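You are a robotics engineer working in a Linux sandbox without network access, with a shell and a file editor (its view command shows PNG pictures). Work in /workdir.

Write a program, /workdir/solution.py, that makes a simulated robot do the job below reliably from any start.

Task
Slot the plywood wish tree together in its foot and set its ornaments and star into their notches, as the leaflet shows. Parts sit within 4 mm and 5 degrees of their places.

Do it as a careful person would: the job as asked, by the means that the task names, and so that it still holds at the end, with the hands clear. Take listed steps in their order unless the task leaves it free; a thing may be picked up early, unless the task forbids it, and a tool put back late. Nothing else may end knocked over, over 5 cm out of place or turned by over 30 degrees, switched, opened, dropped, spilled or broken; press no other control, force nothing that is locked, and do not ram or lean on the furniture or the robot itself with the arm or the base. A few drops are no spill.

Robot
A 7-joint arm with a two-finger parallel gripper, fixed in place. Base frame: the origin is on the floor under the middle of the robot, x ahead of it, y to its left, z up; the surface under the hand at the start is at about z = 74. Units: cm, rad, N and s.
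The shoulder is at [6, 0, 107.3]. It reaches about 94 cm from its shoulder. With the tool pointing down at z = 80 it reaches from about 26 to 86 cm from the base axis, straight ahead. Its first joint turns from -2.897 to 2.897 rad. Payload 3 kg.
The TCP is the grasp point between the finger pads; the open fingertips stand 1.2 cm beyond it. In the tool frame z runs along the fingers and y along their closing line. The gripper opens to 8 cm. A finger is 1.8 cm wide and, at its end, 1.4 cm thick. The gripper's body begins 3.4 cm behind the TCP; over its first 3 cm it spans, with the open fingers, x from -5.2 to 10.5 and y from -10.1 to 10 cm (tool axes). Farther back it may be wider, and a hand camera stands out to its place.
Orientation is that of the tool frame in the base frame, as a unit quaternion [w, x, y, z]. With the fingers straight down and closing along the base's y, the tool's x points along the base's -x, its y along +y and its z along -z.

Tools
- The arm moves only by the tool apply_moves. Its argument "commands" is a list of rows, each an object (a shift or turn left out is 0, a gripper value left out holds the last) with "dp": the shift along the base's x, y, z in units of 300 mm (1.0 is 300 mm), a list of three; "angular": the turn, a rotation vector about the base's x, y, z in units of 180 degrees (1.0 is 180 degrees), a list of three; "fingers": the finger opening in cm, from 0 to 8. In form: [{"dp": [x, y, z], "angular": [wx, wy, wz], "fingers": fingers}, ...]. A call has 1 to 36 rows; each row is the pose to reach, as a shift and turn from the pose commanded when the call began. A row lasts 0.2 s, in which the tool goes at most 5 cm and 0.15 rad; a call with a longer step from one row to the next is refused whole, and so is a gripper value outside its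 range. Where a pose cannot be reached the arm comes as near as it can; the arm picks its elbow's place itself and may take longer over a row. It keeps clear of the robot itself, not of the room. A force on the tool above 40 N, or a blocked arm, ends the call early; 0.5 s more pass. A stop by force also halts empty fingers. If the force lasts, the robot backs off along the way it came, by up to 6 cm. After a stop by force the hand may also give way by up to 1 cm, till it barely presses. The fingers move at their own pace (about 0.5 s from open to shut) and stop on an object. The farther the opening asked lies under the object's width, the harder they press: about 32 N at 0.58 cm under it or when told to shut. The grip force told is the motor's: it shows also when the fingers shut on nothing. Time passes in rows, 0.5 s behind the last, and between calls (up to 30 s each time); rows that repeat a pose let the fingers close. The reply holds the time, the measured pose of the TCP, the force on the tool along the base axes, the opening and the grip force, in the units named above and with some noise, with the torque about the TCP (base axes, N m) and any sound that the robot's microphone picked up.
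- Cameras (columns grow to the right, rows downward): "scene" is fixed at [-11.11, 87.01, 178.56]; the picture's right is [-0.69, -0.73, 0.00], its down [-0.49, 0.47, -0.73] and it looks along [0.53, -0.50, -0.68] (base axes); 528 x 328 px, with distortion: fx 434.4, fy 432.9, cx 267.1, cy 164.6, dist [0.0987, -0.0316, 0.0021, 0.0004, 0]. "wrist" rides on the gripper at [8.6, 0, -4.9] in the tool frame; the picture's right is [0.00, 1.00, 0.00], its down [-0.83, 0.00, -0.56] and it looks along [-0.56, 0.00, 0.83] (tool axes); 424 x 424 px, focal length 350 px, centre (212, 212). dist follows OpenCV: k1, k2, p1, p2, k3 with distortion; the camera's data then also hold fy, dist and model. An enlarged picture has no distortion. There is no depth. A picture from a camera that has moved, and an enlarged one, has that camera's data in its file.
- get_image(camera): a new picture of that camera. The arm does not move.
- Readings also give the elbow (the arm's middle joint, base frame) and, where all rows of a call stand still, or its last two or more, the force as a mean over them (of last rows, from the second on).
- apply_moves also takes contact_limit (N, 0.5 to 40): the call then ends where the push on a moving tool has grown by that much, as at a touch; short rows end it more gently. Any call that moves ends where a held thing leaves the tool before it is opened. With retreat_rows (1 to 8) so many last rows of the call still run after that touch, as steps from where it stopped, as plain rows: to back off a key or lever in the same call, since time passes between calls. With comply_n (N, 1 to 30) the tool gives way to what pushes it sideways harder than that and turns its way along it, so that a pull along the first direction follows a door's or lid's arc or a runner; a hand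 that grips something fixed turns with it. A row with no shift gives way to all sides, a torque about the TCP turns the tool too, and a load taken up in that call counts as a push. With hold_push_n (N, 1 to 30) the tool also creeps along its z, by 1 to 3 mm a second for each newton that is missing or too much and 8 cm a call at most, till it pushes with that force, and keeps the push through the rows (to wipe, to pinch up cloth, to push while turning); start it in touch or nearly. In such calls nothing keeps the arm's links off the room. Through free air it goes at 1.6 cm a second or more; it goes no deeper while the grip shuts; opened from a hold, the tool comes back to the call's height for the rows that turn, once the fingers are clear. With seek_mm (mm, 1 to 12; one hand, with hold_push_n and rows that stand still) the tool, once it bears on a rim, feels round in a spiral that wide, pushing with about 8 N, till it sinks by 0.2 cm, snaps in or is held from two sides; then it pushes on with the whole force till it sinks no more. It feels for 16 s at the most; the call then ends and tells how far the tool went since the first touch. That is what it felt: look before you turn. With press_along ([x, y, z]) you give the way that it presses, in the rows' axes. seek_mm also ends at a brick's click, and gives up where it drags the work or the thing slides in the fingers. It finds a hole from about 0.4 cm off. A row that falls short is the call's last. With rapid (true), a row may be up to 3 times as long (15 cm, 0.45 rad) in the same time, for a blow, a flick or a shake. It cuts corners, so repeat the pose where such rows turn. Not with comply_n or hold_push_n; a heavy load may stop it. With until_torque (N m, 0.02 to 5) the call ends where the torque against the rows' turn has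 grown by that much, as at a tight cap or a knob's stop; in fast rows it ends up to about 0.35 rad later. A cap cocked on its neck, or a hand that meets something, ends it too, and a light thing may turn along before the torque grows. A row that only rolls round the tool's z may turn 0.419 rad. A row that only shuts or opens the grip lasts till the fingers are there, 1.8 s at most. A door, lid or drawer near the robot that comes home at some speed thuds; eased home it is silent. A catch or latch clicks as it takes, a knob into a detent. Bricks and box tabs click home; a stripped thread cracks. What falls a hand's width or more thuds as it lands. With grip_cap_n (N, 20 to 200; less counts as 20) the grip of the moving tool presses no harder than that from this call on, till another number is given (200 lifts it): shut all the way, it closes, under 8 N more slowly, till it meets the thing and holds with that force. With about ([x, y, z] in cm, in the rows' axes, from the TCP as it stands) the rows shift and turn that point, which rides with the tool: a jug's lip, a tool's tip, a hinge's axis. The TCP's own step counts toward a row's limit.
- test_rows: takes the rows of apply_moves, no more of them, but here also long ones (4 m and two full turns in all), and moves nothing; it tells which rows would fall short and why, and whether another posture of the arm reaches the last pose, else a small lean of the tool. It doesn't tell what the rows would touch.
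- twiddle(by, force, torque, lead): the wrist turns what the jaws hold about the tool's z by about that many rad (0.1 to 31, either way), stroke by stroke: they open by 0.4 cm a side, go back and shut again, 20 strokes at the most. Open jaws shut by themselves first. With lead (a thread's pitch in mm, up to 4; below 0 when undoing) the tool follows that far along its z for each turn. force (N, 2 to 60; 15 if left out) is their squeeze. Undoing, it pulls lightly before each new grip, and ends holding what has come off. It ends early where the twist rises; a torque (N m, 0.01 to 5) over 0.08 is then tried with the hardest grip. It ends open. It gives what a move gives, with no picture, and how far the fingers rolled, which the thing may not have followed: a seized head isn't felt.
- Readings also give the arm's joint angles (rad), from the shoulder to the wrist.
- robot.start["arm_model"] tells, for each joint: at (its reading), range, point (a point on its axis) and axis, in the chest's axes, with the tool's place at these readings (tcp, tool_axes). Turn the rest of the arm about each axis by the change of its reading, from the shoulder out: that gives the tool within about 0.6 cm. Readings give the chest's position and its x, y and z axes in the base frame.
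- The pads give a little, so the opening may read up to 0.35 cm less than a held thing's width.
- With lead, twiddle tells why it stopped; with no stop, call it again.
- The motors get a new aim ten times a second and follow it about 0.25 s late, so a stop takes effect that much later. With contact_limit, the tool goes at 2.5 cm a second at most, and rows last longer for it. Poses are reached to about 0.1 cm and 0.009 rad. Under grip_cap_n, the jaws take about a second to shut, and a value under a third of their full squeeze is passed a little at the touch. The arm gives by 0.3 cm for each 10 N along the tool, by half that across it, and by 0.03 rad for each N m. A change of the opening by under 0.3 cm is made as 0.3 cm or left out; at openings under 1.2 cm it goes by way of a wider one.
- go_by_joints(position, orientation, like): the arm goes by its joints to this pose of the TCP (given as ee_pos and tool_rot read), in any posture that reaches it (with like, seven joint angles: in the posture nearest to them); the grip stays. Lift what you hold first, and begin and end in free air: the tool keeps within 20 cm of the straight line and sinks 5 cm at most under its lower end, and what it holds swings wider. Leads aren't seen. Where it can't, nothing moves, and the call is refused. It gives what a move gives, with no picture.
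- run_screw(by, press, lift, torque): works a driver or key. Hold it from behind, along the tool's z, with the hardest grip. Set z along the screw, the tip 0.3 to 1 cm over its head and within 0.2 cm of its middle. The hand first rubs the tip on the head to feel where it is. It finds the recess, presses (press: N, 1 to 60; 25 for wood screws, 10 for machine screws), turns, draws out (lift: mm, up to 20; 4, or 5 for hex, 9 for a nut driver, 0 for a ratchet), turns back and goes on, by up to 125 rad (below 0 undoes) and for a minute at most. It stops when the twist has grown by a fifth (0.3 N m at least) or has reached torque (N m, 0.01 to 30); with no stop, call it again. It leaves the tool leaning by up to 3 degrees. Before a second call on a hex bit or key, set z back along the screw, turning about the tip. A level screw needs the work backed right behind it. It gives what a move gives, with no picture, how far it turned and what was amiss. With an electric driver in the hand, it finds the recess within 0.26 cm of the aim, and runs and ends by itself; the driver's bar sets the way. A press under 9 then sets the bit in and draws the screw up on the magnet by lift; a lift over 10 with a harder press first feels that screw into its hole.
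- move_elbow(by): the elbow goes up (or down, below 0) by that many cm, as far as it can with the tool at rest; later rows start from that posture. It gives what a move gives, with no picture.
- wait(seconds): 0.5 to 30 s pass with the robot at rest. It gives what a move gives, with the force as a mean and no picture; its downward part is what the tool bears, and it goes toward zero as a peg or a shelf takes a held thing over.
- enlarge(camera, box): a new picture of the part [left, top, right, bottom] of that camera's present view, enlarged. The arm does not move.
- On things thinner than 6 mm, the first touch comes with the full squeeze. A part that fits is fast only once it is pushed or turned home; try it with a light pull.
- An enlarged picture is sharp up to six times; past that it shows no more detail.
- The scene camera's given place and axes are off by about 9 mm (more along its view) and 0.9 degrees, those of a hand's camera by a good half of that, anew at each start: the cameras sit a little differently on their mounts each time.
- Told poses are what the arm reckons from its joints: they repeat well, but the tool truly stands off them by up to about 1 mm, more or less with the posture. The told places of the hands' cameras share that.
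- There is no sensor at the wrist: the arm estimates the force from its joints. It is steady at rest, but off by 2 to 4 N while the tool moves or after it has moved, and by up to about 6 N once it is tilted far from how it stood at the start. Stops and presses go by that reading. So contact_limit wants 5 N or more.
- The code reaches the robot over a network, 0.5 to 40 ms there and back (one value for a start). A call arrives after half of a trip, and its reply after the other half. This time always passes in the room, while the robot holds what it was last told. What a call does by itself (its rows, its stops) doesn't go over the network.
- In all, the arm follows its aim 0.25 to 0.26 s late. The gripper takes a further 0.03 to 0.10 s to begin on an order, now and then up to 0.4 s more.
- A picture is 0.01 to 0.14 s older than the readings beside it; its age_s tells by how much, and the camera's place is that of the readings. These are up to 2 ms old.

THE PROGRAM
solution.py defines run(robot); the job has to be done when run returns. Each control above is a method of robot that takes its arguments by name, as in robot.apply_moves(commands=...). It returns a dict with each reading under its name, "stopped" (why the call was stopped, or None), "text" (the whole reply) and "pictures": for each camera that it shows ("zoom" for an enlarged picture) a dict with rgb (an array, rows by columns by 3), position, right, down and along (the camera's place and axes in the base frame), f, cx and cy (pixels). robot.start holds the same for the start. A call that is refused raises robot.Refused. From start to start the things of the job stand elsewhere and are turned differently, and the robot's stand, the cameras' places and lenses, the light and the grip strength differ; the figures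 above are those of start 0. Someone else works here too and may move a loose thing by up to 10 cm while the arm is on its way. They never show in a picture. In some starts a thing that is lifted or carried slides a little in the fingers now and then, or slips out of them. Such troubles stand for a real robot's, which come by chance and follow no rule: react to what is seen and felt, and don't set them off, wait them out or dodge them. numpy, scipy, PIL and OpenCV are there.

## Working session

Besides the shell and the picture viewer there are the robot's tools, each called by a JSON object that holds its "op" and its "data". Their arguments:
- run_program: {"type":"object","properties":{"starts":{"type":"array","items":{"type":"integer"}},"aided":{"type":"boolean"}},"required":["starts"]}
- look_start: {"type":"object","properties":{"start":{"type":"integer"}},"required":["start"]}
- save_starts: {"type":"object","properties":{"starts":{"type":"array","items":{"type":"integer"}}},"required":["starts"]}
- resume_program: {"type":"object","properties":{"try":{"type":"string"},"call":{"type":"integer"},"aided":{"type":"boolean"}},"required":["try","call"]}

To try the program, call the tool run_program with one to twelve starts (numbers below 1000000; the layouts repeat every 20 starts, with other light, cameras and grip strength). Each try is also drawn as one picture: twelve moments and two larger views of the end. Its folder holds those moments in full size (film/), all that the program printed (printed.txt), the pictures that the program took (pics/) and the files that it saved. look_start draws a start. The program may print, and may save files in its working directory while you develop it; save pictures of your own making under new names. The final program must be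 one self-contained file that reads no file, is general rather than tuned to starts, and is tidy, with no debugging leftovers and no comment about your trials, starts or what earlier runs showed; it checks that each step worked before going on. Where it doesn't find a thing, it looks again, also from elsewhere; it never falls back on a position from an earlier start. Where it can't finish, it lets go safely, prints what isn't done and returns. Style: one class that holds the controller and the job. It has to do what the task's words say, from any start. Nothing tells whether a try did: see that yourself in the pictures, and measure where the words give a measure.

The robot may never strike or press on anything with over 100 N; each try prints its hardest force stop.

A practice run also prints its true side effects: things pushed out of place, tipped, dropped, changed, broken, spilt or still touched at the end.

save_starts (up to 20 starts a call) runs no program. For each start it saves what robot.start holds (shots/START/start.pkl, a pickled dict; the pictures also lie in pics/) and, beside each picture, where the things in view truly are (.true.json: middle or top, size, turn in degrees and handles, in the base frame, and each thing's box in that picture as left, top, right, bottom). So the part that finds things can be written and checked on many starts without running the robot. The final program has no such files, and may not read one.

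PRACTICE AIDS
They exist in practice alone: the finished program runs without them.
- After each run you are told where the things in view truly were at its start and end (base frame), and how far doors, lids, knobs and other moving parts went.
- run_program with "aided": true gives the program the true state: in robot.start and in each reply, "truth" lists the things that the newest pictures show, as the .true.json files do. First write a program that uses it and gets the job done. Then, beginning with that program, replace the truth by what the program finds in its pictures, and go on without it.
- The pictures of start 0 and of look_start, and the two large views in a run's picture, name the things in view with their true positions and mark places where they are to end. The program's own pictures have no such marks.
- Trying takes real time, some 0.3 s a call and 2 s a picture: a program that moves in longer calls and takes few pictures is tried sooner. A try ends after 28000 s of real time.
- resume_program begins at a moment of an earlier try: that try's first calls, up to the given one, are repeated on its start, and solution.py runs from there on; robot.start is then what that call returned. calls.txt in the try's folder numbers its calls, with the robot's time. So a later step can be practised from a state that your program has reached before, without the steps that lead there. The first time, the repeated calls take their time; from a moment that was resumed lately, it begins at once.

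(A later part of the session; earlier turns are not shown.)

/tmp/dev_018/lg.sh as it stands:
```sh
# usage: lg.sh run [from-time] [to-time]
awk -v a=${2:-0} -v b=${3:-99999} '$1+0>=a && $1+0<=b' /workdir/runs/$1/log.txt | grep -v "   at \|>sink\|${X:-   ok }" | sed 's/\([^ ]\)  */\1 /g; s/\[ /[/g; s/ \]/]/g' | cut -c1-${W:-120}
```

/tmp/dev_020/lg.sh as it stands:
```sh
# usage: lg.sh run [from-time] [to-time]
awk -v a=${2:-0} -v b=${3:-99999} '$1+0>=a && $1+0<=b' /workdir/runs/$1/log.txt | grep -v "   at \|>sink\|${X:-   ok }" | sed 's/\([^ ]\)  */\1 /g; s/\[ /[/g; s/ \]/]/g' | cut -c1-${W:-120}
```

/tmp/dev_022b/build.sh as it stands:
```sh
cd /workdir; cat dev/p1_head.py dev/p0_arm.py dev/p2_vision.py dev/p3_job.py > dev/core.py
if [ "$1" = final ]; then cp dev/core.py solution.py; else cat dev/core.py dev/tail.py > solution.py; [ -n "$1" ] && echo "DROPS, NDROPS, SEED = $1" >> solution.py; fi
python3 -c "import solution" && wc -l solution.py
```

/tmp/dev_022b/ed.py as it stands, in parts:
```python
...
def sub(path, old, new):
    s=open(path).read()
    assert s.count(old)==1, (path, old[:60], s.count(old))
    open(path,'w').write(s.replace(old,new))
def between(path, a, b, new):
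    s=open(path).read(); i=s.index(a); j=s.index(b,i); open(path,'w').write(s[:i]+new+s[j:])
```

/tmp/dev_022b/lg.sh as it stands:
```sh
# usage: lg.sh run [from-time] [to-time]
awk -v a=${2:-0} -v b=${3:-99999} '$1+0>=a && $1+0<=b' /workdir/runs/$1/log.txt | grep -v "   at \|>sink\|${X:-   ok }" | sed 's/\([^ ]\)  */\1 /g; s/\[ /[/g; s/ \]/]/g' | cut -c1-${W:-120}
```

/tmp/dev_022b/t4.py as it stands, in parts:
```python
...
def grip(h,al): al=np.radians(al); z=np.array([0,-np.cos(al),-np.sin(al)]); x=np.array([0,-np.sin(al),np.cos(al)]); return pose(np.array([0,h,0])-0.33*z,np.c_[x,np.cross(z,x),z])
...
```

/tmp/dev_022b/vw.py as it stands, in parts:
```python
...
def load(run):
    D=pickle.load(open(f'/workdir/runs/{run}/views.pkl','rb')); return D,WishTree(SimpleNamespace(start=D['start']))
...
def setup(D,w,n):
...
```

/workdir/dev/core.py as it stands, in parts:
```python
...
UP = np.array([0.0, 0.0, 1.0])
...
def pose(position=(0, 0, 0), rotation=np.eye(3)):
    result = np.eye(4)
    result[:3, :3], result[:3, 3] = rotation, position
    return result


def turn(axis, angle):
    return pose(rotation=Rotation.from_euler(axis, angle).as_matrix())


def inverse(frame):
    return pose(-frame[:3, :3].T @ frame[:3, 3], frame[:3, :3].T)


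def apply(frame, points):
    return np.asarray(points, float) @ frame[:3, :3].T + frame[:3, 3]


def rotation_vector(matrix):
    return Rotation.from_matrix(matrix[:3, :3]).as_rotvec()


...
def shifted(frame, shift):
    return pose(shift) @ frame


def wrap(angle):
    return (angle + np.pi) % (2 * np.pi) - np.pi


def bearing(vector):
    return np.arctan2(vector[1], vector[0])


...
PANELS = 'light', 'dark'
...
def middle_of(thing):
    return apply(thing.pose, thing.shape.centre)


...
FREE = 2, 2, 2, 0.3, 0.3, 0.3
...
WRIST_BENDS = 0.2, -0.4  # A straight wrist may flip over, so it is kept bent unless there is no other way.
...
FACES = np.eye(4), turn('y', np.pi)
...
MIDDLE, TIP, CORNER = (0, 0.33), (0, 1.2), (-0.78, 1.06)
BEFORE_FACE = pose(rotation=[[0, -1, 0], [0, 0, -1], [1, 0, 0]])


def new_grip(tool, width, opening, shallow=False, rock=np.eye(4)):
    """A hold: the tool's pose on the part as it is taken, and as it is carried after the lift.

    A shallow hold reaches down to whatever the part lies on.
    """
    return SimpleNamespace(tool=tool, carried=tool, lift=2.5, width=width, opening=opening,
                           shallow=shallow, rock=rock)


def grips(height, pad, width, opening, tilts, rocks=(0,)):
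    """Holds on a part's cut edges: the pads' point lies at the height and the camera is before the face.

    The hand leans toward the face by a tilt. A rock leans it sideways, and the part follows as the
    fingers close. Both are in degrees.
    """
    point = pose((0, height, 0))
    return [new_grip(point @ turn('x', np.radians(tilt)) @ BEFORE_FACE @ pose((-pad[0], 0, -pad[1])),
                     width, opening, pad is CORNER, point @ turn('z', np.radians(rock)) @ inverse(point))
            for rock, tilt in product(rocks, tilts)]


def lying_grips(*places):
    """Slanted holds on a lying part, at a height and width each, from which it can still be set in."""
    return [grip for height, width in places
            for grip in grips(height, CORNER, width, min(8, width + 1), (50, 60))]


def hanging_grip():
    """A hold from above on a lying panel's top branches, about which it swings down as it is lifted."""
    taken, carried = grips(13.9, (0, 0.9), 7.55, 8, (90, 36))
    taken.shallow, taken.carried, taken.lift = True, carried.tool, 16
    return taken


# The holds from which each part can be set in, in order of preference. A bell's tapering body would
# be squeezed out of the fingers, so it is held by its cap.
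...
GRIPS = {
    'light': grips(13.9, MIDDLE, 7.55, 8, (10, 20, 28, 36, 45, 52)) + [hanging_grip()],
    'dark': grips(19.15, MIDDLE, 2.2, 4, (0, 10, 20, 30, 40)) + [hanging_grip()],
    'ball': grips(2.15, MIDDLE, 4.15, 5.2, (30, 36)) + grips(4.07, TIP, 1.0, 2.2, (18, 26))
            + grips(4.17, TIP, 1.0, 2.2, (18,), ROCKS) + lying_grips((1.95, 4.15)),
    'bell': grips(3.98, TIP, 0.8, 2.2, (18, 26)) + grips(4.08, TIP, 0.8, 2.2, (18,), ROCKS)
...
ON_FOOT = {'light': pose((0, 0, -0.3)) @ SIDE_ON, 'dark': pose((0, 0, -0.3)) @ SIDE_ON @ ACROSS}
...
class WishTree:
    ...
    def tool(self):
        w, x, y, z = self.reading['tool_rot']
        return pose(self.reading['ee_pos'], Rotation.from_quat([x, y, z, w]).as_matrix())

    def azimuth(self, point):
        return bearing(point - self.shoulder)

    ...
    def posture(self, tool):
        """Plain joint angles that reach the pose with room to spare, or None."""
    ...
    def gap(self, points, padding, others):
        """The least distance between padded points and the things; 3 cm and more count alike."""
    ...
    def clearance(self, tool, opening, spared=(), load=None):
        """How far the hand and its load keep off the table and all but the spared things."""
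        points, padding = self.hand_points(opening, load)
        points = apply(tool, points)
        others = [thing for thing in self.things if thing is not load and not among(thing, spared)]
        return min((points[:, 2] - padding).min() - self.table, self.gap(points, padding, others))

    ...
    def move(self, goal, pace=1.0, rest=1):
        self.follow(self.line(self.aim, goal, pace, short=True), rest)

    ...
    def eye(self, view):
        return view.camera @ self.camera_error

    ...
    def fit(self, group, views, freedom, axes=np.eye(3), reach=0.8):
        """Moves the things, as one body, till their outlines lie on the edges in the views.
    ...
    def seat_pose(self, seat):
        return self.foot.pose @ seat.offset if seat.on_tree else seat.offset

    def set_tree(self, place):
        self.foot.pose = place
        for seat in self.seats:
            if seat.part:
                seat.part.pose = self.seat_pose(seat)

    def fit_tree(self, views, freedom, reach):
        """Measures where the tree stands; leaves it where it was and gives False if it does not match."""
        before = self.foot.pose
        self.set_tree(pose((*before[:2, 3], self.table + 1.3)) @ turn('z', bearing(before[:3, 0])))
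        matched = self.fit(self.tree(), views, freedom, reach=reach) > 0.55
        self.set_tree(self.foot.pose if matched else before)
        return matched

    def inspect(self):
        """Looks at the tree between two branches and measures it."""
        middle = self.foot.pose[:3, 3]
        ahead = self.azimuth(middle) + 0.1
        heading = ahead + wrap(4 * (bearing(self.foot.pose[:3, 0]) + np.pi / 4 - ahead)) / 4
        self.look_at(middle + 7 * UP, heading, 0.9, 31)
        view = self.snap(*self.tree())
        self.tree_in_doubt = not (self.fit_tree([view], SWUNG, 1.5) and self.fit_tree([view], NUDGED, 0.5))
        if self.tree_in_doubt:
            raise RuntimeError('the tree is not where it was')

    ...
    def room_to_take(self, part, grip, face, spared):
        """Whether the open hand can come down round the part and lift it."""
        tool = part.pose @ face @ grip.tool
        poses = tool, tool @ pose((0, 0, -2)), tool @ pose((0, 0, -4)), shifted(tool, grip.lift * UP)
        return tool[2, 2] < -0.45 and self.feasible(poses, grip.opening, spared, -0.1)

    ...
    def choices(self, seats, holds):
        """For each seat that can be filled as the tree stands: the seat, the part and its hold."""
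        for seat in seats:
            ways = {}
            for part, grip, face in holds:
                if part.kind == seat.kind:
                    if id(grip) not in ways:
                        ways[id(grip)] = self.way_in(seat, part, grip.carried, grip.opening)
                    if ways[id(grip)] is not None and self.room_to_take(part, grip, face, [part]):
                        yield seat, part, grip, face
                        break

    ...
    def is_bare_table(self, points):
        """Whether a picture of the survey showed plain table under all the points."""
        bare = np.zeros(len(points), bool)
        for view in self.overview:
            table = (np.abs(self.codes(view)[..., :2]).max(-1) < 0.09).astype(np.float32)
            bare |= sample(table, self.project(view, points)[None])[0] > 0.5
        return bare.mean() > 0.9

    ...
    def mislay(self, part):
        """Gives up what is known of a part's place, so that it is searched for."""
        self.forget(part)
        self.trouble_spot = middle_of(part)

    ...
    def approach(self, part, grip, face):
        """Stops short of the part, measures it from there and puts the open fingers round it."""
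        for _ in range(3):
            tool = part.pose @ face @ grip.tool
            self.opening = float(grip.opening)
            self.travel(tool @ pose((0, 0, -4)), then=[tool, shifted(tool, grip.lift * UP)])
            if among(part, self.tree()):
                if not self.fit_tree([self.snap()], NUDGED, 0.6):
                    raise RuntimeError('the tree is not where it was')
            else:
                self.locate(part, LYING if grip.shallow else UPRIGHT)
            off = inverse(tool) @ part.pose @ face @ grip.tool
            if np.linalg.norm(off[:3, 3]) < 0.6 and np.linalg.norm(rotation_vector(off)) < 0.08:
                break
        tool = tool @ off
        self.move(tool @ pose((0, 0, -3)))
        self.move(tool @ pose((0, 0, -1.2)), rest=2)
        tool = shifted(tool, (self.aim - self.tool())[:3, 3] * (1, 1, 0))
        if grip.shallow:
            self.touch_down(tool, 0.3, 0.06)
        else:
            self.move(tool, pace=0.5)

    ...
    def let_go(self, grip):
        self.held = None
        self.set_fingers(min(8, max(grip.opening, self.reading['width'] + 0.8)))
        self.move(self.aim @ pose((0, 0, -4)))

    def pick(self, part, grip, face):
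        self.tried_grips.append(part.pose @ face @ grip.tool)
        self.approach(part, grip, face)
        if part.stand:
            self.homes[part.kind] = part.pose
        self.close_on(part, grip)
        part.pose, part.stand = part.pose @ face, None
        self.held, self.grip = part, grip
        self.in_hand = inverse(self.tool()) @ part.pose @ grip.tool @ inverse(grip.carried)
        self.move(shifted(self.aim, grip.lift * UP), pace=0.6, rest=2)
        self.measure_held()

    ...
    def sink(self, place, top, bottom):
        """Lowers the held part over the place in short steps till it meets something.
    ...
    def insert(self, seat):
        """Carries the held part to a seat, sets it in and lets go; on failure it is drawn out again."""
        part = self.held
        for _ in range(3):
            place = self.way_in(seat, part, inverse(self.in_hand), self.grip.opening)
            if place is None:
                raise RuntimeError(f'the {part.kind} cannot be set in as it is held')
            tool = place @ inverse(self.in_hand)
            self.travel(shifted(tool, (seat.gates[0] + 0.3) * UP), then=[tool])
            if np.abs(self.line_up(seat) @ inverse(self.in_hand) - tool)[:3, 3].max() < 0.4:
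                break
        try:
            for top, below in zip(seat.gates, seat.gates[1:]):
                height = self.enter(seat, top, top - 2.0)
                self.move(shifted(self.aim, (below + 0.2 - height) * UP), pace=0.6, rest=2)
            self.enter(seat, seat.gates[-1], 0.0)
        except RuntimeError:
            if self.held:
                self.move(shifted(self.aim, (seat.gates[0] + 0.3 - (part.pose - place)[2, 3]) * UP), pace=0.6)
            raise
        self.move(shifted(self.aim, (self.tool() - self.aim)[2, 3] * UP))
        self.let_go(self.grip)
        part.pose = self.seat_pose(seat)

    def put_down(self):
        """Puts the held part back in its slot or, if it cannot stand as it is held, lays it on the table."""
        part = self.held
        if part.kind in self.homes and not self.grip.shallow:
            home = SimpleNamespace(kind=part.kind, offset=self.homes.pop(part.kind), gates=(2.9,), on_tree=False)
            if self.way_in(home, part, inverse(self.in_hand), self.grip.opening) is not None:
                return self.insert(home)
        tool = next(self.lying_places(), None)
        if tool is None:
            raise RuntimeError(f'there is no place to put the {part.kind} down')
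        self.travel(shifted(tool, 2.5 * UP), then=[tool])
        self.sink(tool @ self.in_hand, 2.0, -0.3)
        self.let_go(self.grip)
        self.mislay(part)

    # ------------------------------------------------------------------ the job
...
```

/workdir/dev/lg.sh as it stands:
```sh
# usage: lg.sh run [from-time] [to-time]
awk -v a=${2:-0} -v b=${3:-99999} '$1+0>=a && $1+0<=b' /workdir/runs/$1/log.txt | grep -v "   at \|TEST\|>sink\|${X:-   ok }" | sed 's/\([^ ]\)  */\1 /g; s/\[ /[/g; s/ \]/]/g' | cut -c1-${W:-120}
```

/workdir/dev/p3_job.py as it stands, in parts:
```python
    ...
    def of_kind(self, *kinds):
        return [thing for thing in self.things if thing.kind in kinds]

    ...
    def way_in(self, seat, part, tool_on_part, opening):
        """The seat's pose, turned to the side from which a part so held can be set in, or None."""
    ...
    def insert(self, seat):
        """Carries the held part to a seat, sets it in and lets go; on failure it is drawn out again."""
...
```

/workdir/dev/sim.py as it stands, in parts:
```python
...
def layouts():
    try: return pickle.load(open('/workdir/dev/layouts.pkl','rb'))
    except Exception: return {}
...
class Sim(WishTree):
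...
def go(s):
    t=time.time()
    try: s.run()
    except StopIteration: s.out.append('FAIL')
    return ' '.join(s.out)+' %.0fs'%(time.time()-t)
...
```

```bash
cd /workdir && X=zzz W=140 sh dev/lg.sh 029_start123 170 290; ls runs/029_start123
```

```text
 170 detect light v27 0.99 [44.67 37.38 74.42]
 170 detect light v28 1.00 [44.65 37.42 74.38]
 170 ok light v27 0.99 [44.67 37.42 74.32] d0.17 r0.3
 170 ok light v27 0.99 [44.67 37.42 74.32] d0.09 r0.3
 170 ok light v27 0.99 [44.67 37.42 74.32] d0.06 r0.2
 170 >pick light w7.5/90 
 179 ok light v29 0.98 [44.68 37.5 74.35] d0.11 r0.0
 200 fit light v30 0.12 [39.96 40.65 79.16] d0.08 r1.4
 200 ok light v30 0.99 [44.75 37.56 90.19] d0.01 r0.0
 200 >insert light
 200 !! insert the light cannot be set in as it is held
 200 >put_down
 215 <sink x -0.01 z 0.40 yaw -0.004 h -0.01 aim [44.54 74.31]
 219 >search 
 226 ok short_rack v32 0.90 [52.39 42.12 74.86] d0.05 r0.1
 226 detect light v32 0.98 [44.6 37.36 74.45]
 226 >examine light
 233 detect light v33 0.99 [44.66 37.35 74.42]
 233 detect light v34 0.99 [44.66 37.37 74.39]
 233 ok light v33 0.99 [44.66 37.36 74.38] d0.09 r0.1
 233 ok light v33 0.99 [44.66 37.36 74.38] d0.03 r0.1
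 233 ok light v33 0.99 [44.66 37.36 74.38] d0.01 r0.0
 233 >find_tree
 238 detect foot v35 0.99 [70.22 11.65 75.31]
 238 ok foot v35 0.99 [70.22 11.65 75.32] d0.08 r0.2
 238 ok foot v35 0.99 [70.22 11.65 75.31] d0.00 r0.0
 238 ok foot v35 0.90 [70.22 11.65 75.32] d0.00 r0.1
 238 ok foot v35 0.99 [70.22 11.65 75.31] d0.00 r0.1
 238 ok foot v35 0.90 [70.22 11.65 75.32] d0.00 r0.1
 243 ok foot v36 1.00 [70.25 11.66 75.27] d0.04 r0.2
 243 ok foot v36 1.00 [70.26 11.67 75.26] d0.02 r0.1
 243 >pick light w7.5/90 
 250 ok light v37 0.98 [44.67 37.46 74.34] d0.11 r0.1
 270 fit light v38 0.13 [39.96 40.45 79.42] d0.18 r2.4
 270 ok light v38 0.99 [44.75 37.51 90.25] d0.01 r0.1
 270 >insert light
 270 !! insert the light cannot be set in as it is held
 270 >put_down
 285 <sink x 0.08 z 0.44 yaw 0.005 h 0.02 aim [44.57 74.32]
 289 >search 
calls.txt
film
film.png
log.txt
pics
printed.txt
solution.py
views.pkl
```

```bash
cd /workdir && X=zzz W=140 sh dev/lg.sh 029_start125 140 210; echo; W=140 sh dev/lg.sh 029_start124 60 200 | head -50
```

```text
 144 detect dark v29 0.98 [67.86 -16.14 76.78]
 144 detect dark v30 0.99 [67.87 -16.16 76.85]
 144 ok dark v29 0.99 [67.86 -16.15 76.83] d0.02 r0.1
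 144 ok dark v29 0.99 [67.86 -16.15 76.83] d0.05 r0.1
 144 ok dark v29 0.99 [67.86 -16.15 76.83] d0.02 r0.2
 144 >find_tree
 148 ok foot+ v31 0.92 [71.54 12.1 75.41] d0.07 r0.1
 151 ok foot+ v32 0.98 [71.52 12.09 75.35] d0.04 r0.2
 151 ok foot+ v32 0.98 [71.52 12.09 75.35] d0.03 r0.2
 151 >check_seat light
 153 ok foot+ v33 0.98 [71.54 12.09 75.36] d0.04 r0.2
 153 ok light v34 0.97 [71.51 12.13 75.07] d0.03 r0.2
 153 >pick dark w7.5/90 
 161 ok dark v35 0.98 [67.9 -16.04 76.87] d0.12 r0.5
 181 fit dark v36 0.17 [63.38 -12.81 81.38] d0.20 r1.6
 181 ok dark v36 0.96 [67.92 -16.05 92.8] d0.01 r0.0
 181 >insert dark
 181 !! insert the dark cannot be set in as it is held
 181 >put_down
 199 !! sink stopped in row 2: the force on the tool passed its limit at 40 N (the readings are from after the stop); the commanded pose is 
 199 >put_down
 209 <sink x 0.03 z 0.46 yaw -0.000 h 0.03 aim [9.68 41.88]

  60 <feel_top 76.71
  60 >solve_camera foot 76.71
  60 <solve_camera 0.61
  60 <calibrate 1.0
  60 fit leaflet v3 0.98 [60.88 76.92 87.47] d1.29 r1.2
  60 fit light v3 0.81 [28.77 85.11 74.84] d1.45 r1.1
  60 fit dark v3 0.82 [57.65 44.91 74.78] d0.98 r0.7
  60 detect long_rack v8 0.91 [39.86 33.96 75.12]
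  60 >read_rack long_rack
  66 detect long_rack v14 0.74 [39.96 33.96 74.87]
  66 detect short_rack v14 0.64 [41.36 31. 74.91]
  66 detect short_rack v6 0.84 [17.64 62.98 74.91]
  66 >read_rack short_rack
  71 detect short_rack v16 0.76 [17.78 62.96 74.88]
  71 >pick light w7.5/45 
  76 fit light v18 0.99 [28.89 84.84 75.] d0.32 r0.3
  84 !! pick the light slipped out of the fingers
  84 >search 
  89 >unwind 
 100 fit holder v19 0.00 [28.77 85.11 75.31] d0.00 r0.0
 100 detect light v19 0.97 [27.68 84.39 75.01]
 100 >examine light
 107 detect light v20 0.98 [27.7 84.38 74.98]
 107 fit light v20 0.16 [22.35 81.6 79.17] d0.04 r0.3
 107 >pick light w7.5/28 
 120 >insert light
 122 FORCED DROP light [28.92 82.68 94.05]
 124 !! insert the light slipped out of the fingers
 124 >search 
 129 detect light v24 0.93 [28.09 84.23 77.58]
 129 >examine light
 136 detect light v25 0.97 [28.21 84.3 77.53]
 136 detect light v26 0.96 [28.11 84.34 77.52]
 136 fit light v25 0.96 [28.2 84.39 77.41] d0.25 r0.2
 136 >find_tree
 144 >turn_tree 0.80 
 144 <turn_tree 0.0
 144 >turn_tree 0.80 
 144 <turn_tree 0.0
 144 >turn_tree 0.80 
 144 <turn_tree 0.0
 144 >turn_tree 0.80 
 144 <turn_tree 0.0
 144 >turn_tree 0.80 
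 144 <turn_tree 0.0
 144 >turn_tree 0.80 
 144 <turn_tree 0.0
 144 >turn_tree 0.80 
 144 <turn_tree 0.0
 144 >turn_tree 0.80 
```

```bash
cd /workdir && cat dev/slips.py; ls runs | cut -c1-3 | uniq -c | tr '\n' ' '; python3 dev/story.py 028 | cut -c1-330
```

```text
import sys,re,glob
for f in sorted(sum((glob.glob(f'/workdir/runs/{p}*/log.txt') for p in sys.argv[1:]),[])):
    out=[];cur=None;n=0
    for l in open(f):
        t=l.split()
        if len(t)<2: continue
        if t[1]=='>pick': cur=t[2]; n+=1; grip=t[3] if len(t)>3 else ''; t0=float(t[0]); seen=0
        if t[1]=='>check_seat': cur=None
        if cur and t[1] in('fit','ok') and t[2]==cur:
            seen+=1
            m=re.search(r'd([\d.]+) r([\d.]+)',l)
            if seen>2 and (float(m[1])>0.25 or float(m[2])>3): out.append(f'[{n}:{cur}{grip} +{float(t[0])-t0:.0f}s q{t[4]} d{m[1]} r{m[2]}]')
        if 'slipped' in l: out.append(f'[{n}:{cur}{grip} +{float(t[0])-t0:.0f}s SLIP]')
    print(f.split('/')[-2],' '.join(out))
      1 002       1 003       1 004       1 005       1 006       1 007       1 008       1 009       5 010       1 011       8 012       1 013       3 014       1 015       1 016       3 017       3 018      12 019      12 020       4 021       6 022       6 023       1 024       1 025       1 026       1 027      12 028       8 029 126 lig7.5/10 OK| dar2.2/-0 OK| bel0.8/18 OK| bal1.0/18 OK| T bel0.8/18 OK| bal1.0/18 OK| par3.4/32 [508 the parcel cannot be set in] PD U x U par3.4/50 [630 stopped in row 6: the force] par3.4/60 OK| U par3.4/18 OK| sta5.7/-0 OK|
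127 lig7.5/28 OK| dar2.2/-0 OK| bel0.8/18 OK| bal1.0/18 OK| T bel0.8/18 OK| bal1.0/18 OK| par3.4/25 OK| T par3.4/25 OK| sta5.7/-0 OK|
128 lig7.5/20 OK| dar2.2/-0 OK| bal1.0/18 OK| T bel0.8/18 OK| bal1.0/18 OK| T bel0.8/18 slip U x SHOVE@455 x T bel0.8/50 OK| par3.4/18 OK| T par3.4/18 OK| sta5.7/10 OK|
129 lig7.5/36 OK| T dar2.2/10 OK| bel0.8/18 OK| bal4.2/36 OK| T bel0.8/18 OK| bal1.0/18 OK| par3.4/18 OK| T par3.4/25 OK| sta5.7/-0 OK|
130 x lig7.5/20 OK| dar2.2/-0 OK| bel0.8/18 OK| bal1.0/18 OK| T bel0.8/18 OK| bal1.0/18 OK| par3.4/25 [494 the parcel cannot be set in] PD OK| par3.4/25 [622 the parcel cannot be set in] PD (6) OK| par3.4/18 OK| T par3.4/18 OK| sta5.7/-0 OK|
131 lig7.5/28 (6) OK| dar2.2/-0 OK| bel0.8/18 [249 the bell cannot be set in] PD (6) OK| bel0.8/18 [367 the bell cannot be set in] PD x bel0.8/18 U [454 the bell cannot be set in] PD (7) OK| bel0.8/18 [583 the bell cannot be set in] PD x U bel0.8/50 OK| U bal1.0/18 OK| U bal1.0/18 OK| T T T T T T T T T bel0.8/50 OK| U par3.4/25 
132 lig7.5/28 OK| dar2.2/10 OK| bel0.8/18 [183 the fingers did not close on] x bel0.8/18 OK| bal1.0/18 [273 the fingers did not close on] x bal1.0/18 [310 the fingers did not close on] x bal1.0/18 [342 the fingers did not close on] x bal1.0/18 OK| T bel0.8/18 OK| bal1.0/18 [529 the fingers did not close on] x bal1.0/18 [561 the 
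133 lig7.5/10 OK| dar2.2/-0 OK| bel0.8/18 OK| bel0.8/18 OK| T bal1.0/18 [324 the ball cannot be set in] PD OK| bal1.0/18 OK| bal1.0/18 slip x T bal4.2/-179 PD slip x bal4.2/-179 PD x T bal4.2/50 OK| par3.4/25 OK| T par3.4/25 OK| sta5.7/10 OK|
134 lig7.5/36 OK| dar2.2/-0 U [169 the arm fell short of its] [173 the arm fell short of its] PD OK| dar2.2/10 OK| bel0.8/18 OK| bal1.0/18 OK| T T T T T bal1.0/18 OK| T bel0.8/18 OK| par3.4/18 OK| T par3.4/25 OK| sta5.7/-0 OK|
135 lig7.5/28 OK| dar2.2/-0 OK| bel0.8/18 [190 the bell cannot be set in] PD OK| bel0.8/18 OK| bal1.0/18 OK| T bel0.8/18 OK| bal1.0/18 OK| par3.4/18 OK| T par3.4/25 OK| sta5.7/-0 OK|
136 x lig7.5/10 OK| dar2.2/-0 OK| bel0.8/18 OK| T bal1.0/18 OK| U bal1.0/18 OK| T bel0.8/18 OK| U par3.4/25 [560 the parcel cannot be set in] PD [987 the parcel does not go in] PD x par3.4/50 OK| U T par3.4/18 OK| U sta5.7/-0 OK|
137 x lig7.5/10 OK| dar2.2/-0 OK| bal4.2/36 OK| T bel0.8/18 OK| bal1.0/18 OK| T bel0.8/18 OK| par3.4/18 OK| T par3.4/25 OK| sta5.7/10 OK|
```

```bash
cd /workdir && grep -n "" runs/029_start123/calls.txt | awk 'NR>1' | sed -n '1,3p'; grep -n "" runs/029_start123/calls.txt | grep -E " (17[0-9]|18[0-9]|19[0-9]|200)\.[0-9]" | cut -c1-150; grep "   at " runs/029_start123/log.txt | awk '$1>=176 && $1<=200' | cut -c1-170
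```

```text
2:2 1.9 s test_rows
3:3 4.8 s apply_moves
4:4 4.8 s get_image
125:125 170.4 s apply_moves
126:126 170.4 s enlarge
127:127 172.2 s test_rows
128:128 176.7 s apply_moves
129:129 179.4 s apply_moves
130:130 179.4 s get_image
131:131 180.6 s apply_moves
132:132 182.1 s apply_moves
133:133 183.6 s apply_moves
134:134 184.7 s apply_moves
135:135 185.8 s apply_moves
136:136 187.0 s apply_moves
137:137 187.9 s apply_moves
138:138 189.4 s apply_moves
139:139 193.9 s apply_moves
140:140 198.4 s apply_moves
141:141 199.7 s apply_moves
142:142 199.8 s get_image
143:143 199.8 s get_image
 179     at [32.56 44.21 79.21] e [0.03 0.02 0.03] [ 4  0 -2] F [-1.4, -0.4, 1.1] w 8.0 q [ 0.77  0.45  0.23  2.32 -0.25  0.39 -1.42] 
 181     at [32.5  44.28 78.23] e [-0.04  0.01 -0.03] [ 4  0 -2] F [-2.0, -1.0, 2.7] w 8.0 
 182     at [32.51 44.25 76.46] e [-0.02 -0.02  0.  ] [ 4  0 -2] F [-0.6, -1.3, 3.2] w 8.0 
 184     at [32.53 44.25 75.6 ] e [-0.03 -0.03  0.04] [ 4  0 -2] F [-1.0, -0.5, 2.6] w 8.0 
 185     at [32.52 44.27 75.39] e [-0.04 -0.01  0.03] [ 4  0 -2] F [-1.6, -0.4, 1.9] w 8.0 
 186     at [32.51 44.25 75.21] e [-0.05 -0.03  0.05] [ 2  1 -2] F [-2.0, -1.6, 2.6] w 8.0 
 187     at [32.51 44.26 75.2 ] e [-0.05 -0.02  0.24] [ 0  1 -3] F [-2.2, -1.8, 6.3] w 8.0 
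 188     at [32.51 44.26 75.28] e [-0.05 -0.02  0.02] [ 4  0 -3] F [-2.1, -2.5, 1.6] w 8.0 
 189     at [32.52 44.26 75.26] e [-0.04 -0.02  0.  ] [ 1  3 -2] F [-1.9, -2.5, 4.9] w 7.47 
 200     at [32.55 44.27 91.26] e [-0.01 -0.01  0.  ] [ 2  3 -2] F [-0.9, -1.2, 0.0] w 7.47 q [ 0.67  0.16  0.36  2.33 -0.08  0.66 -1.54] 
```

```bash
cd /workdir && cat dev/sim.py; cat dev/ed.py; W=130 sh dev/lg.sh 029_start134 150 235
```

```text
import sys,glob,time,pickle; sys.path.insert(0,'/workdir/dev')
from core import *
np.set_printoptions(precision=1,suppress=True,linewidth=200)
def layouts():
    try: return pickle.load(open('/workdir/dev/layouts.pkl','rb'))
    except Exception: return {}
def harvest():
    L=layouts()
    for f in sorted(glob.glob('/workdir/runs/0[12][0-9]_start*/views.pkl')):
        n=int(f.split('start')[1].split('/')[0])%20
        if n in L or f<'/workdir/runs/019': continue
        D=pickle.load(open(f,'rb'))
        for i,e in enumerate(D['views']):
            if len(e['things'])==15 : L[n]=dict(start=D['start'],things=e['things'],table=e['table'],tint=e['tint'],over=[x for x in D['views'][:i] if x['pic']['position'][2]>115][-3:]); break
    pickle.dump(L,open('/workdir/dev/layouts.pkl','wb')); print(sorted(L))
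class Sim(WishTree):
    def __init__(s,L):
        s.aim=None
        super().__init__(SimpleNamespace(start=L['start'],Refused=KeyError,go_by_joints=None))
        s.reading=dict(s.reading); s.table=L['table']; s.table_tint=L['tint']; s.things=[new_thing(*t) for t in L['things']]; s.foot=s.of_kind('foot')[0]
        s.overview=[s.make_view(e['pic']) for e in L['over']]
        for t in s.things:
            if t.kind in OUTLINES: t.stand=min(s.of_kind('holder',*RACK_SLOTS),key=lambda r:np.linalg.norm((r.pose-t.pose)[:2,3]))
        s.out=[]; s.lost=[]; s.aim=shifted(s.aim,10*UP)
    def tool(s): return WishTree.tool(s) if s.aim is None else s.aim
    def follow(s,poses,rest=1):
        s.aim=poses[-1]
        if s.held: s.held.pose=s.aim@s.in_hand
        else: s.reading['width']=s.opening
    def unwind(s,goal): s.rise(); s.aim=s.perch(s.azimuth(goal[:3,3]),s.stance(goal)[6])
    def in_reach(s,poses): return all(s.posture(poses[k]) is not None for k in thin_out(len(poses),7)[1:])
    def snap(s,*a,**k): return s.prospect(s.aim)
    def fit(s,*a,**k): return 1.0
    def in_sight(s,*a): return True
    def measure_held(s): return 1
    def feel(s,poses,**k): s.aim=poses[-1]
    def enter(s,seat,top,bottom): s.move(shifted(s.line_up(seat)@inverse(s.in_hand),bottom*UP)); return bottom
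    def close_on(s,part,grip): s.reading['width']=grip.width; s.opening=0
    def pick(s,part,grip,face):
        s.out.append('%s%.1f/%.0f'%(part.kind[:3],grip.width,np.degrees(np.arctan2(-grip.tool[2,2],-grip.tool[1,2])))); super().pick(part,grip,face)
    def turn_tree(s,a,shift):
        r=super().turn_tree(a,shift)
        if r: s.out.append('T%.0f/%.1f'%(np.degrees(a),np.linalg.norm(shift)))
        return r
    def put_down(s): s.out.append('PD'); super().put_down()
    def mislay(s,part): super().mislay(part); s.lost.append(part)
    def search(s,kind):
        for p in s.lost:
            m=middle_of(p); y=p.pose[:3,1]; p.pose=pose((m[0],m[1],s.table+.3))@turn('z',bearing(y)-np.pi/2)@pose(-p.shape.centre); s.things.append(p)
        s.lost=[]
    def attempt(s,action):
        try: action(); return True
        except RuntimeError as e:
            s.out.append('!'+str(e)[:28])
            if len(s.out)>1 and s.out[-2]==s.out[-1]: raise StopIteration
            return False
    def finish(s): s.out.append('DONE' if all(x.part for x in s.seats) else 'FAIL')
def go(s):
    t=time.time()
    try: s.run()
    except StopIteration: s.out.append('FAIL')
    return ' '.join(s.out)+' %.0fs'%(time.time()-t)
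def one(n): return '%d %s'%(n,go(Sim(layouts()[n])))
if __name__=='__main__':
    harvest()
    from multiprocessing import Pool
    for r in Pool(2).imap(one,[int(a) for a in sys.argv[1:]] or sorted(layouts())): print(r,flush=True)
J='/workdir/dev/p3_job.py'; V='/workdir/dev/p2_vision.py'; A='/workdir/dev/p0_arm.py'; H='/workdir/dev/p1_head.py'; T='/workdir/dev/tail.py'
def sub(path, old, new):
    s=open(path).read()
    assert s.count(old)==1, (path, old[:60], s.count(old))
    open(path,'w').write(s.replace(old,new))
def between(path, a, b, new):
    s=open(path).read(); i=s.index(a); j=s.index(b,i); open(path,'w').write(s[:i]+new+s[j:])
 150 FORCED DROP dark [67.86 29.84 112.68]
 152 !! insert the dark slipped out of the fingers
 152 >search 
 152 >search_seat dark
 157 fit dark v30 0.00 [67.82 32.02 75.07] d0.00 r0.0
 157 fit dark v30 0.00 [67.82 32.02 76.47] d0.00 r0.0
 157 fit dark v30 0.00 [67.82 32.02 77.87] d0.00 r0.0
 157 fit dark v30 0.00 [67.82 32.02 79.27] d0.00 r0.0
 157 fit dark v30 0.00 [67.82 32.02 80.67] d0.00 r0.0
 157 fit dark v30 0.00 [67.82 32.02 82.07] d0.00 r0.0
 157 fit dark v30 0.00 [67.82 32.02 83.47] d0.00 r0.0
 157 fit dark v30 0.00 [67.82 32.02 84.87] d0.00 r0.0
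 157 fit dark v30 0.00 [67.82 32.02 86.27] d0.00 r0.0
 157 fit dark v30 0.00 [67.82 32.02 87.67] d0.00 r0.0
 157 fit dark v30 0.00 [67.82 32.02 89.07] d0.00 r0.0
 157 fit dark v30 0.00 [67.82 32.02 90.47] d0.00 r0.0
 157 fit dark v30 0.00 [67.82 32.02 91.87] d0.00 r0.0
 160 detect dark v31 0.96 [69.61 23.68 77.15]
 160 >examine dark
 168 detect dark v32 0.97 [69.56 23.6 77.11]
 168 detect dark v33 0.98 [69.58 23.61 77.14]
 168 >pick dark w5.2/72 
 190 >put_down
 212 <sink x -0.05 z 0.45 yaw -0.002 h 0.02 aim [34.26 30.95]
 213 !! put_down stopped in row 1: the force on the tool passed its limit at 40 N (the readings are from after the stop); the comm
 213 >find_tree
 221 fit foot+ v36 0.85 [67.64 32.03 75.72] d0.40 r2.6
 224 fit foot+ v37 0.64 [67.27 32.19 75.84] d0.63 r0.9
 224 fit foot+ v37 0.51 [67.21 32.23 75.92] d0.57 r0.5
 224 !! find_tree the tree is not where it was
 224 >find_tree
 227 fit foot+ v38 0.84 [67.58 32.03 75.8] d0.35 r1.8
 231 fit foot+ v39 0.63 [67.29 32.18 75.84] d0.58 r0.9
 231 fit foot+ v39 0.52 [67.23 32.22 75.92] d0.56 r0.4
 231 !! find_tree the tree is not where it was
 231 >find_tree
 234 fit foot+ v40 0.79 [67.78 32.11 75.42] d0.66 r2.4
```

View /workdir/runs/029_start134/film.png

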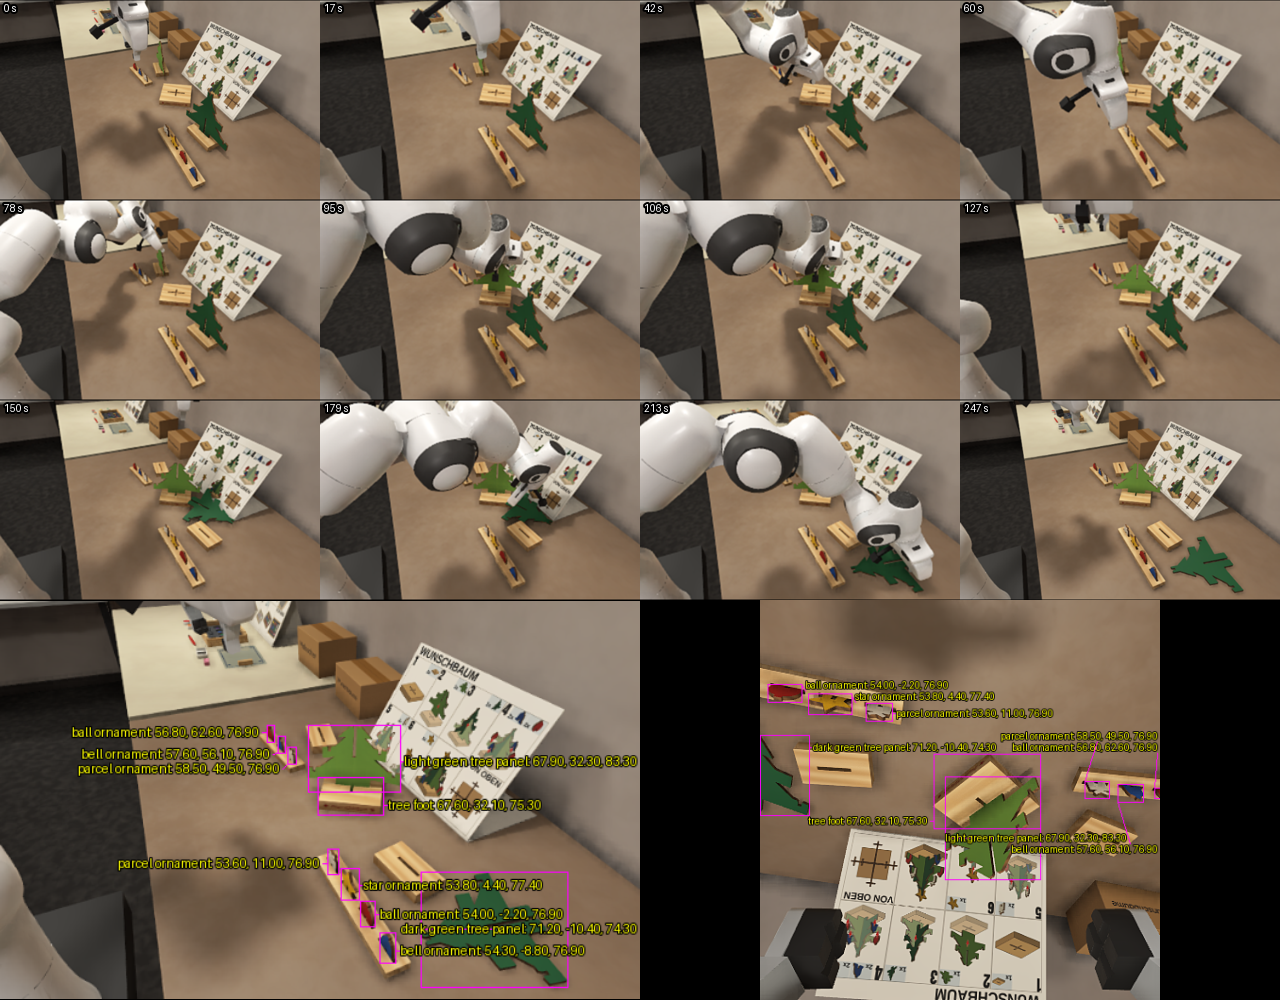

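```bash
cd /workdir && python3 dev/vw.py x 029_start134:36 029_start134:37 && cat > /tmp/a.py <<'E'
import sys; sys.path.insert(0,'/workdir/dev')
from vw import *
D,w=load('029_start134')
for n in 36,37,39:
    v,f=setup(D,w,n)
    foot=w.of_kind('foot')[0]; light=w.of_kind('light')[0]
    print(n,w.fit([foot],[v],FREE,reach=1.0), w.fit([light],[v],FREE,reach=1.0))
    off=inverse(foot.pose@ON_FOOT['light'])@light.pose
    print(foot.pose[:3,3],off[:3,3],np.degrees(rotation_vector(off)))
E
python3 /tmp/a.py
```

```text
36 0.9566666666666667 0.9433333333333334
[67.75 32.11 75.51] [ 0.12 -0.14 -0.05] [-3.29 -0.06  0.05]
37 0.9866666666666667 0.97
[67.82 32.17 75.39] [0.06 0.03 0.02] [-2.88  0.05 -0.13]
39 0.9866666666666667 0.97
[67.82 32.15 75.41] [0.07 0.02 0.01] [-2.84  0.04 -0.08]
```

View /workdir/dev/m.png

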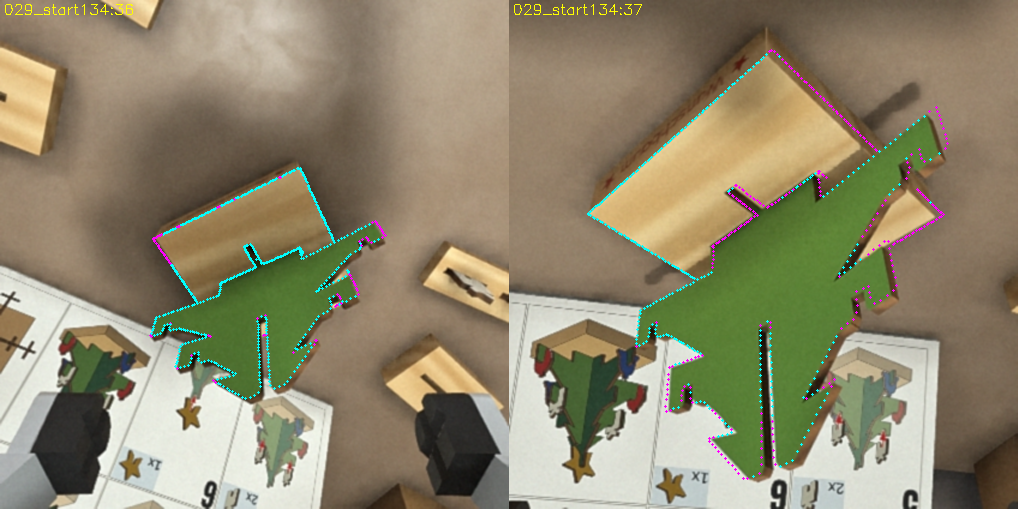

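```bash
cd /workdir && cp -r dev /tmp/dev_029 && cat > /tmp/e.py <<'E'
from ed import *
between(H,'def new_grip(','def grips(','''def new_grip(tool, width, opening, shallow=False, rock=np.eye(4)):
    """A hold: the tool's pose on the part. A shallow hold reaches down to whatever the part lies on."""
    return SimpleNamespace(tool=tool, width=width, opening=opening, shallow=shallow, rock=rock)


''')
between(H,'def hanging_grip','# The holds from which','')
sub(H,"(10, 20, 28, 36, 45, 52)) + [hanging_grip()]","(10, 20, 28, 36, 45, 52)) + lying_grips((13.9, 7.55))")
sub(H,"(0, 10, 20, 30, 40)) + [hanging_grip()]","(0, 10, 20, 30, 40)) + lying_grips((19.15, 2.2))")
sub(H,"BEFORE_FACE = pose(rotation=[[0, -1, 0], [0, 0, -1], [1, 0, 0]])\n","BEFORE_FACE = pose(rotation=[[0, -1, 0], [0, 0, -1], [1, 0, 0]])\nLIFT = 2.5 * UP\n")
sub(J,"shifted(tool, grip.lift * UP)\n        return","shifted(tool, LIFT)\n        return")
sub(J,"then=[tool, shifted(tool, grip.lift * UP)]","then=[tool, shifted(tool, LIFT)]")
sub(J,"grip.carried, grip.opening","grip.tool, grip.opening")
sub(J,"""        self.in_hand = inverse(self.tool()) @ part.pose @ grip.tool @ inverse(grip.carried)
        self.move(shifted(self.aim, grip.lift * UP), pace=0.6, rest=2)
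""","""        self.in_hand = inverse(self.tool()) @ part.pose
        self.move(shifted(self.aim, LIFT), pace=0.6, rest=2)
""")
between(J,"    def fit_tree(","    def inspect(",'''    def fit_tree(self, views, freedom, reach):
        """Measures where the tree stands; leaves it where it was and gives False if it does not match.

        Till the second panel holds it, the first may lean to either side in its slot.
        """
        before, tree, fits = self.foot.pose, self.tree(), []
        for lean in (0, 0.05, -0.05) if len(tree) == 2 else (0,):
            self.set_tree(pose((*before[:2, 3], self.table + 1.3)) @ turn('z', bearing(before[:3, 0])))
            tree[-1].pose = tree[-1].pose @ turn('x', lean)
            fits.append((self.fit(tree, views, freedom, reach=reach) - abs(lean), self.foot.pose))
        quality, place = max(fits, key=lambda entry: entry[0])
        self.set_tree(place if quality > 0.55 else before)
        return quality > 0.55

''')
sub(J,"""        self.move(shifted(self.aim, (self.tool() - self.aim)[2, 3] * UP))
        self.let_go(self.grip)
        part.pose = self.seat_pose(seat)
""","""        self.release()
        part.pose = self.seat_pose(seat)
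""")
sub(J,"""        self.sink(tool @ self.in_hand, 2.0, -0.3)
        self.let_go(self.grip)
        self.mislay(part)
""","""        self.sink(tool @ self.in_hand, 2.0, -0.3)
        self.release()
        self.mislay(part)
""")
sub(J,"""    def pick(self, part, grip, face):""",'''    def release(self):
        """Stops pressing the held part on what bears it, and lets go."""
        self.move(shifted(self.aim, (self.tool() - self.aim)[2, 3] * UP))
        self.let_go(self.grip)

    def pick(self, part, grip, face):''')
E
PYTHONPATH=dev python3 /tmp/e.py && sh dev/build.sh && cat > dev/simp.py <<'E'
from sim import *
import core
def one(a):
    n,seed=a; rng=np.random.default_rng(seed*100+n); s=Sim(layouts()[n]); s.steps=s.steps[:2]; s.seats=s.seats[:2]
    kind=PANELS[seed%2]; p=s.of_kind(kind)[0]
    if kind=='dark':
        l=s.of_kind('light')[0]; l.stand=None; s.seats[0].part=l; s.seats[0].checked=True; l.pose=s.seat_pose(s.seats[0])
    a,b=p.pose[:3,3],s.foot.pose[:3,3]; p.stand=None
    for _ in range(2000):
        m=a+(b-a)*rng.uniform(0,1)+rng.normal(size=3)*10
        p.pose=pose((m[0],m[1],s.table+.3))@turn('z',rng.uniform(-np.pi,np.pi))@pose(-p.shape.centre)
        c=apply(p.pose,p.shape.cloud[::3])
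        if s.gap(c,np.zeros(len(c)),[t for t in s.things if t is not p])>0.2 and s.is_bare_table(c): break
    h='%d/%d %s r%.0f h%.0f: '%(n,seed,kind,np.linalg.norm(m[:2]-s.shoulder[:2]),np.degrees(wrap(bearing(p.pose[:3,1])-s.azimuth(m))))
    return h+go(s)[-170:]
if __name__=='__main__':
    from multiprocessing import Pool
    for r in Pool(2).imap(one,[(n,int(k)) for k in sys.argv[1:] for n in range(20)]): print(r,flush=True)
E
cd dev && time OMP_NUM_THREADS=1 timeout 570 python3 simp.py 0 1
```

```text
1826 solution.py
0/0 light r72 h161: lig7.5/90 PD lig7.5/90 PD lig7.5/50 dar2.2/-0 DONE 13s
1/0 light r71 h-25: lig7.5/90 PD lig7.5/90 PD lig7.5/90 PD lig7.5/50 dar2.2/-0 DONE 18s
2/0 light r76 h-44: lig2.9/90 PD lig7.5/90 PD lig7.5/90 PD lig7.5/90 PD lig7.5/90 PD lig7.5/90 FAIL 29s
3/0 light r44 h-93: lig2.9/90 PD lig7.5/50 dar2.2/-0 DONE 10s
4/0 light r90 h45: lig2.9/90 PD lig7.5/90 PD lig7.5/90 PD lig7.5/90 PD lig2.9/90 PD lig7.5/90 PD lig7.5/90 PD FAIL 17s
5/0 light r69 h165: lig2.9/90 PD lig7.5/90 PD lig7.5/90 PD lig7.5/90 PD lig7.5/90 PD lig7.5/90 FAIL 29s
6/0 light r69 h128: lig7.5/90 PD lig7.5/90 PD lig2.9/90 PD lig7.5/90 PD lig7.5/90 PD lig7.5/90 PD lig7.5/90 PD FAIL 17s
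7/0 light r56 h50: lig7.5/50 dar2.2/-0 DONE 3s
real	9m30.012s
user	0m0.378s
sys	0m0.057s
```

```bash
cd /workdir/dev && pkill -f simp.py; cat > /tmp/a.py <<'E'
import sys; sys.path.insert(0,'/workdir/dev')
from sim import *
for n in range(20):
    s=Sim(layouts()[n]); out=[]
    for bend in WRIST_BENDS:
        s.least_bend=bend
        p=s.of_kind('light')[0]; home=SimpleNamespace(kind='light',offset=p.pose,gates=(2.9,),on_tree=False)
        for seat in s.seats[0],home:
            out.append(''.join('x' if s.way_in(seat,p,g.tool,8) is not None else '.' for g in GRIPS['light']))
    print(n,out,'foot r%.0f'%np.linalg.norm((s.foot.pose[:3,3]-s.shoulder)[:2]),'home r%.0f'%np.linalg.norm((p.pose[:3,3]-s.shoulder)[:2]))
E
OMP_NUM_THREADS=1 timeout 300 python3 /tmp/a.py
```

```text
0 ['xxxxxxxx', 'xxx.....', 'xxxxxxxx', 'xxxxxxx.'] foot r65 home r76
1 ['xxxxxxxx', '..xxxxxx', 'xxxxxxxx', '..xxxxxx'] foot r52 home r84
2 ['xxxx....', 'xxx.....', 'xxxx....', 'xxxxxxx.'] foot r67 home r73
3 ['xxxxxxx.', 'xxx.....', 'xxxxxxx.', 'xxxxx...'] foot r65 home r71
4 ['xxxxxxxx', '...xxxxx', 'xxxxxxxx', '...xxxxx'] foot r76 home r88
5 ['xxxxxxxx', 'xxxxxxx.', 'xxxxxxxx', 'xxxxxxx.'] foot r67 home r78
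6 ['xxxxxxxx', 'xxxxxxx.', 'xxxxxxxx', 'xxxxxxx.'] foot r51 home r78
7 ['xxx.....', '..xx....', 'xxxxxxx.', '..xxxxxx'] foot r74 home r86
8 ['xx......', '.xxx....', 'xxxxx...', '.xxxxxx.'] foot r72 home r84
9 ['xxx.....', '...xxxxx', 'xxxxx.x.', '...xxxxx'] foot r77 home r87
10 ['xxx.....', '.xxx....', 'xxxxx.x.', '.xxxxxxx'] foot r75 home r86
11 ['xxx..xxx', '..xxxxxx', 'xxxxxxxx', '..xxxxxx'] foot r63 home r86
12 ['xxxxxxx.', '..xx....', 'xxxxxxx.', '..xxxxxx'] foot r77 home r87
13 ['xxxxxxxx', 'xxxxxxx.', 'xxxxxxxx', 'xxxxxxx.'] foot r70 home r80
14 ['xxx....x', '...xxxxx', 'xxxxxxxx', '...xxxxx'] foot r69 home r86
15 ['xxx.....', '..xx....', 'xxxxxxx.', '..xxxxxx'] foot r74 home r88
16 ['xxxxxxxx', 'xxxxx...', 'xxxxxxxx', 'xxxxx...'] foot r60 home r72
17 ['xx......', 'xxxxxxx.', 'xxxxx...', 'xxxxxxx.'] foot r69 home r78
18 ['xxxxxxxx', 'xxx.....', 'xxxxxxxx', 'xxxxxxx.'] foot r65 home r79
19 ['xx......', '.xxxxxx.', 'xxxxx...', '.xxxxxxx'] foot r71 home r85
```

```bash
cd /workdir/dev && cat > /tmp/a.py <<'E'
import sys; sys.path.insert(0,'/workdir/dev')
import simp,sim
from sim import *
orig=Sim.set_one
def so(s,seats,parts):
    for p in parts:
        m=middle_of(p); print(p.kind,m,'h%.0f'%np.degrees(wrap(bearing(p.pose[:3,1])-s.azimuth(m))),'r%.0f'%np.linalg.norm((m-s.shoulder)[:2]),'n',p.pose[2,2])
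        g=[g for g in GRIPS[p.kind] if g.shallow][0]
        for face in FACES:
            tool=p.pose@face@g.tool
            if tool[2,2]<0: print('   ',[('%.2f'%s.clearance(t,8,[p]),s.posture(t) is not None) for t in (tool,tool@pose((0,0,-2)),tool@pose((0,0,-4)),shifted(tool,LIFT))])
    s.cnt=getattr(s,'cnt',0)+1
    if s.cnt>3: raise StopIteration
    return orig(s,seats,parts)
Sim.set_one=so
for n in 5,6: print(simp.one((n,0)))
E
OMP_NUM_THREADS=1 timeout 300 python3 /tmp/a.py
```

```text
light [57.  46.7 74.2] h165 r69 n 1.0
    [('-0.79', False), ('-0.30', False), ('-0.29', False), ('-0.12', False)]
light [46.  55.  74.2] h140 r68 n 0.9999999999999999
    [('0.10', False), ('1.63', False), ('3.00', False), ('2.60', False)]
light [46.  55.  74.2] h140 r68 n 0.9999999999999999
    [('0.10', False), ('1.63', False), ('3.00', False), ('2.60', False)]
light [46.  55.  74.2] h140 r68 n 0.9999999999999999
    [('0.10', False), ('1.63', False), ('3.00', False), ('2.60', False)]
5/0 light r69 h165: lig2.9/90 PD lig7.5/90 PD lig7.5/90 PD FAIL 2s
light [66.4 32.5 74.3] h128 r69 n 1.0
    [('-0.78', True), ('-0.76', True), ('-0.25', True), ('-0.23', True)]
light [38.8 50.3 74.3] h-140 r60 n 1.0
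    [('0.10', False), ('1.37', True), ('1.53', True), ('1.92', False)]
light [38.8 50.3 74.3] h-140 r60 n 1.0
    [('0.10', False), ('1.37', True), ('1.53', True), ('1.92', False)]
light [38.8 50.3 74.3] h-140 r60 n 1.0
    [('0.10', False), ('1.37', True), ('1.53', True), ('1.92', False)]
6/0 light r69 h128: lig7.5/90 PD lig7.5/90 PD lig2.9/90 PD FAIL 2s
```

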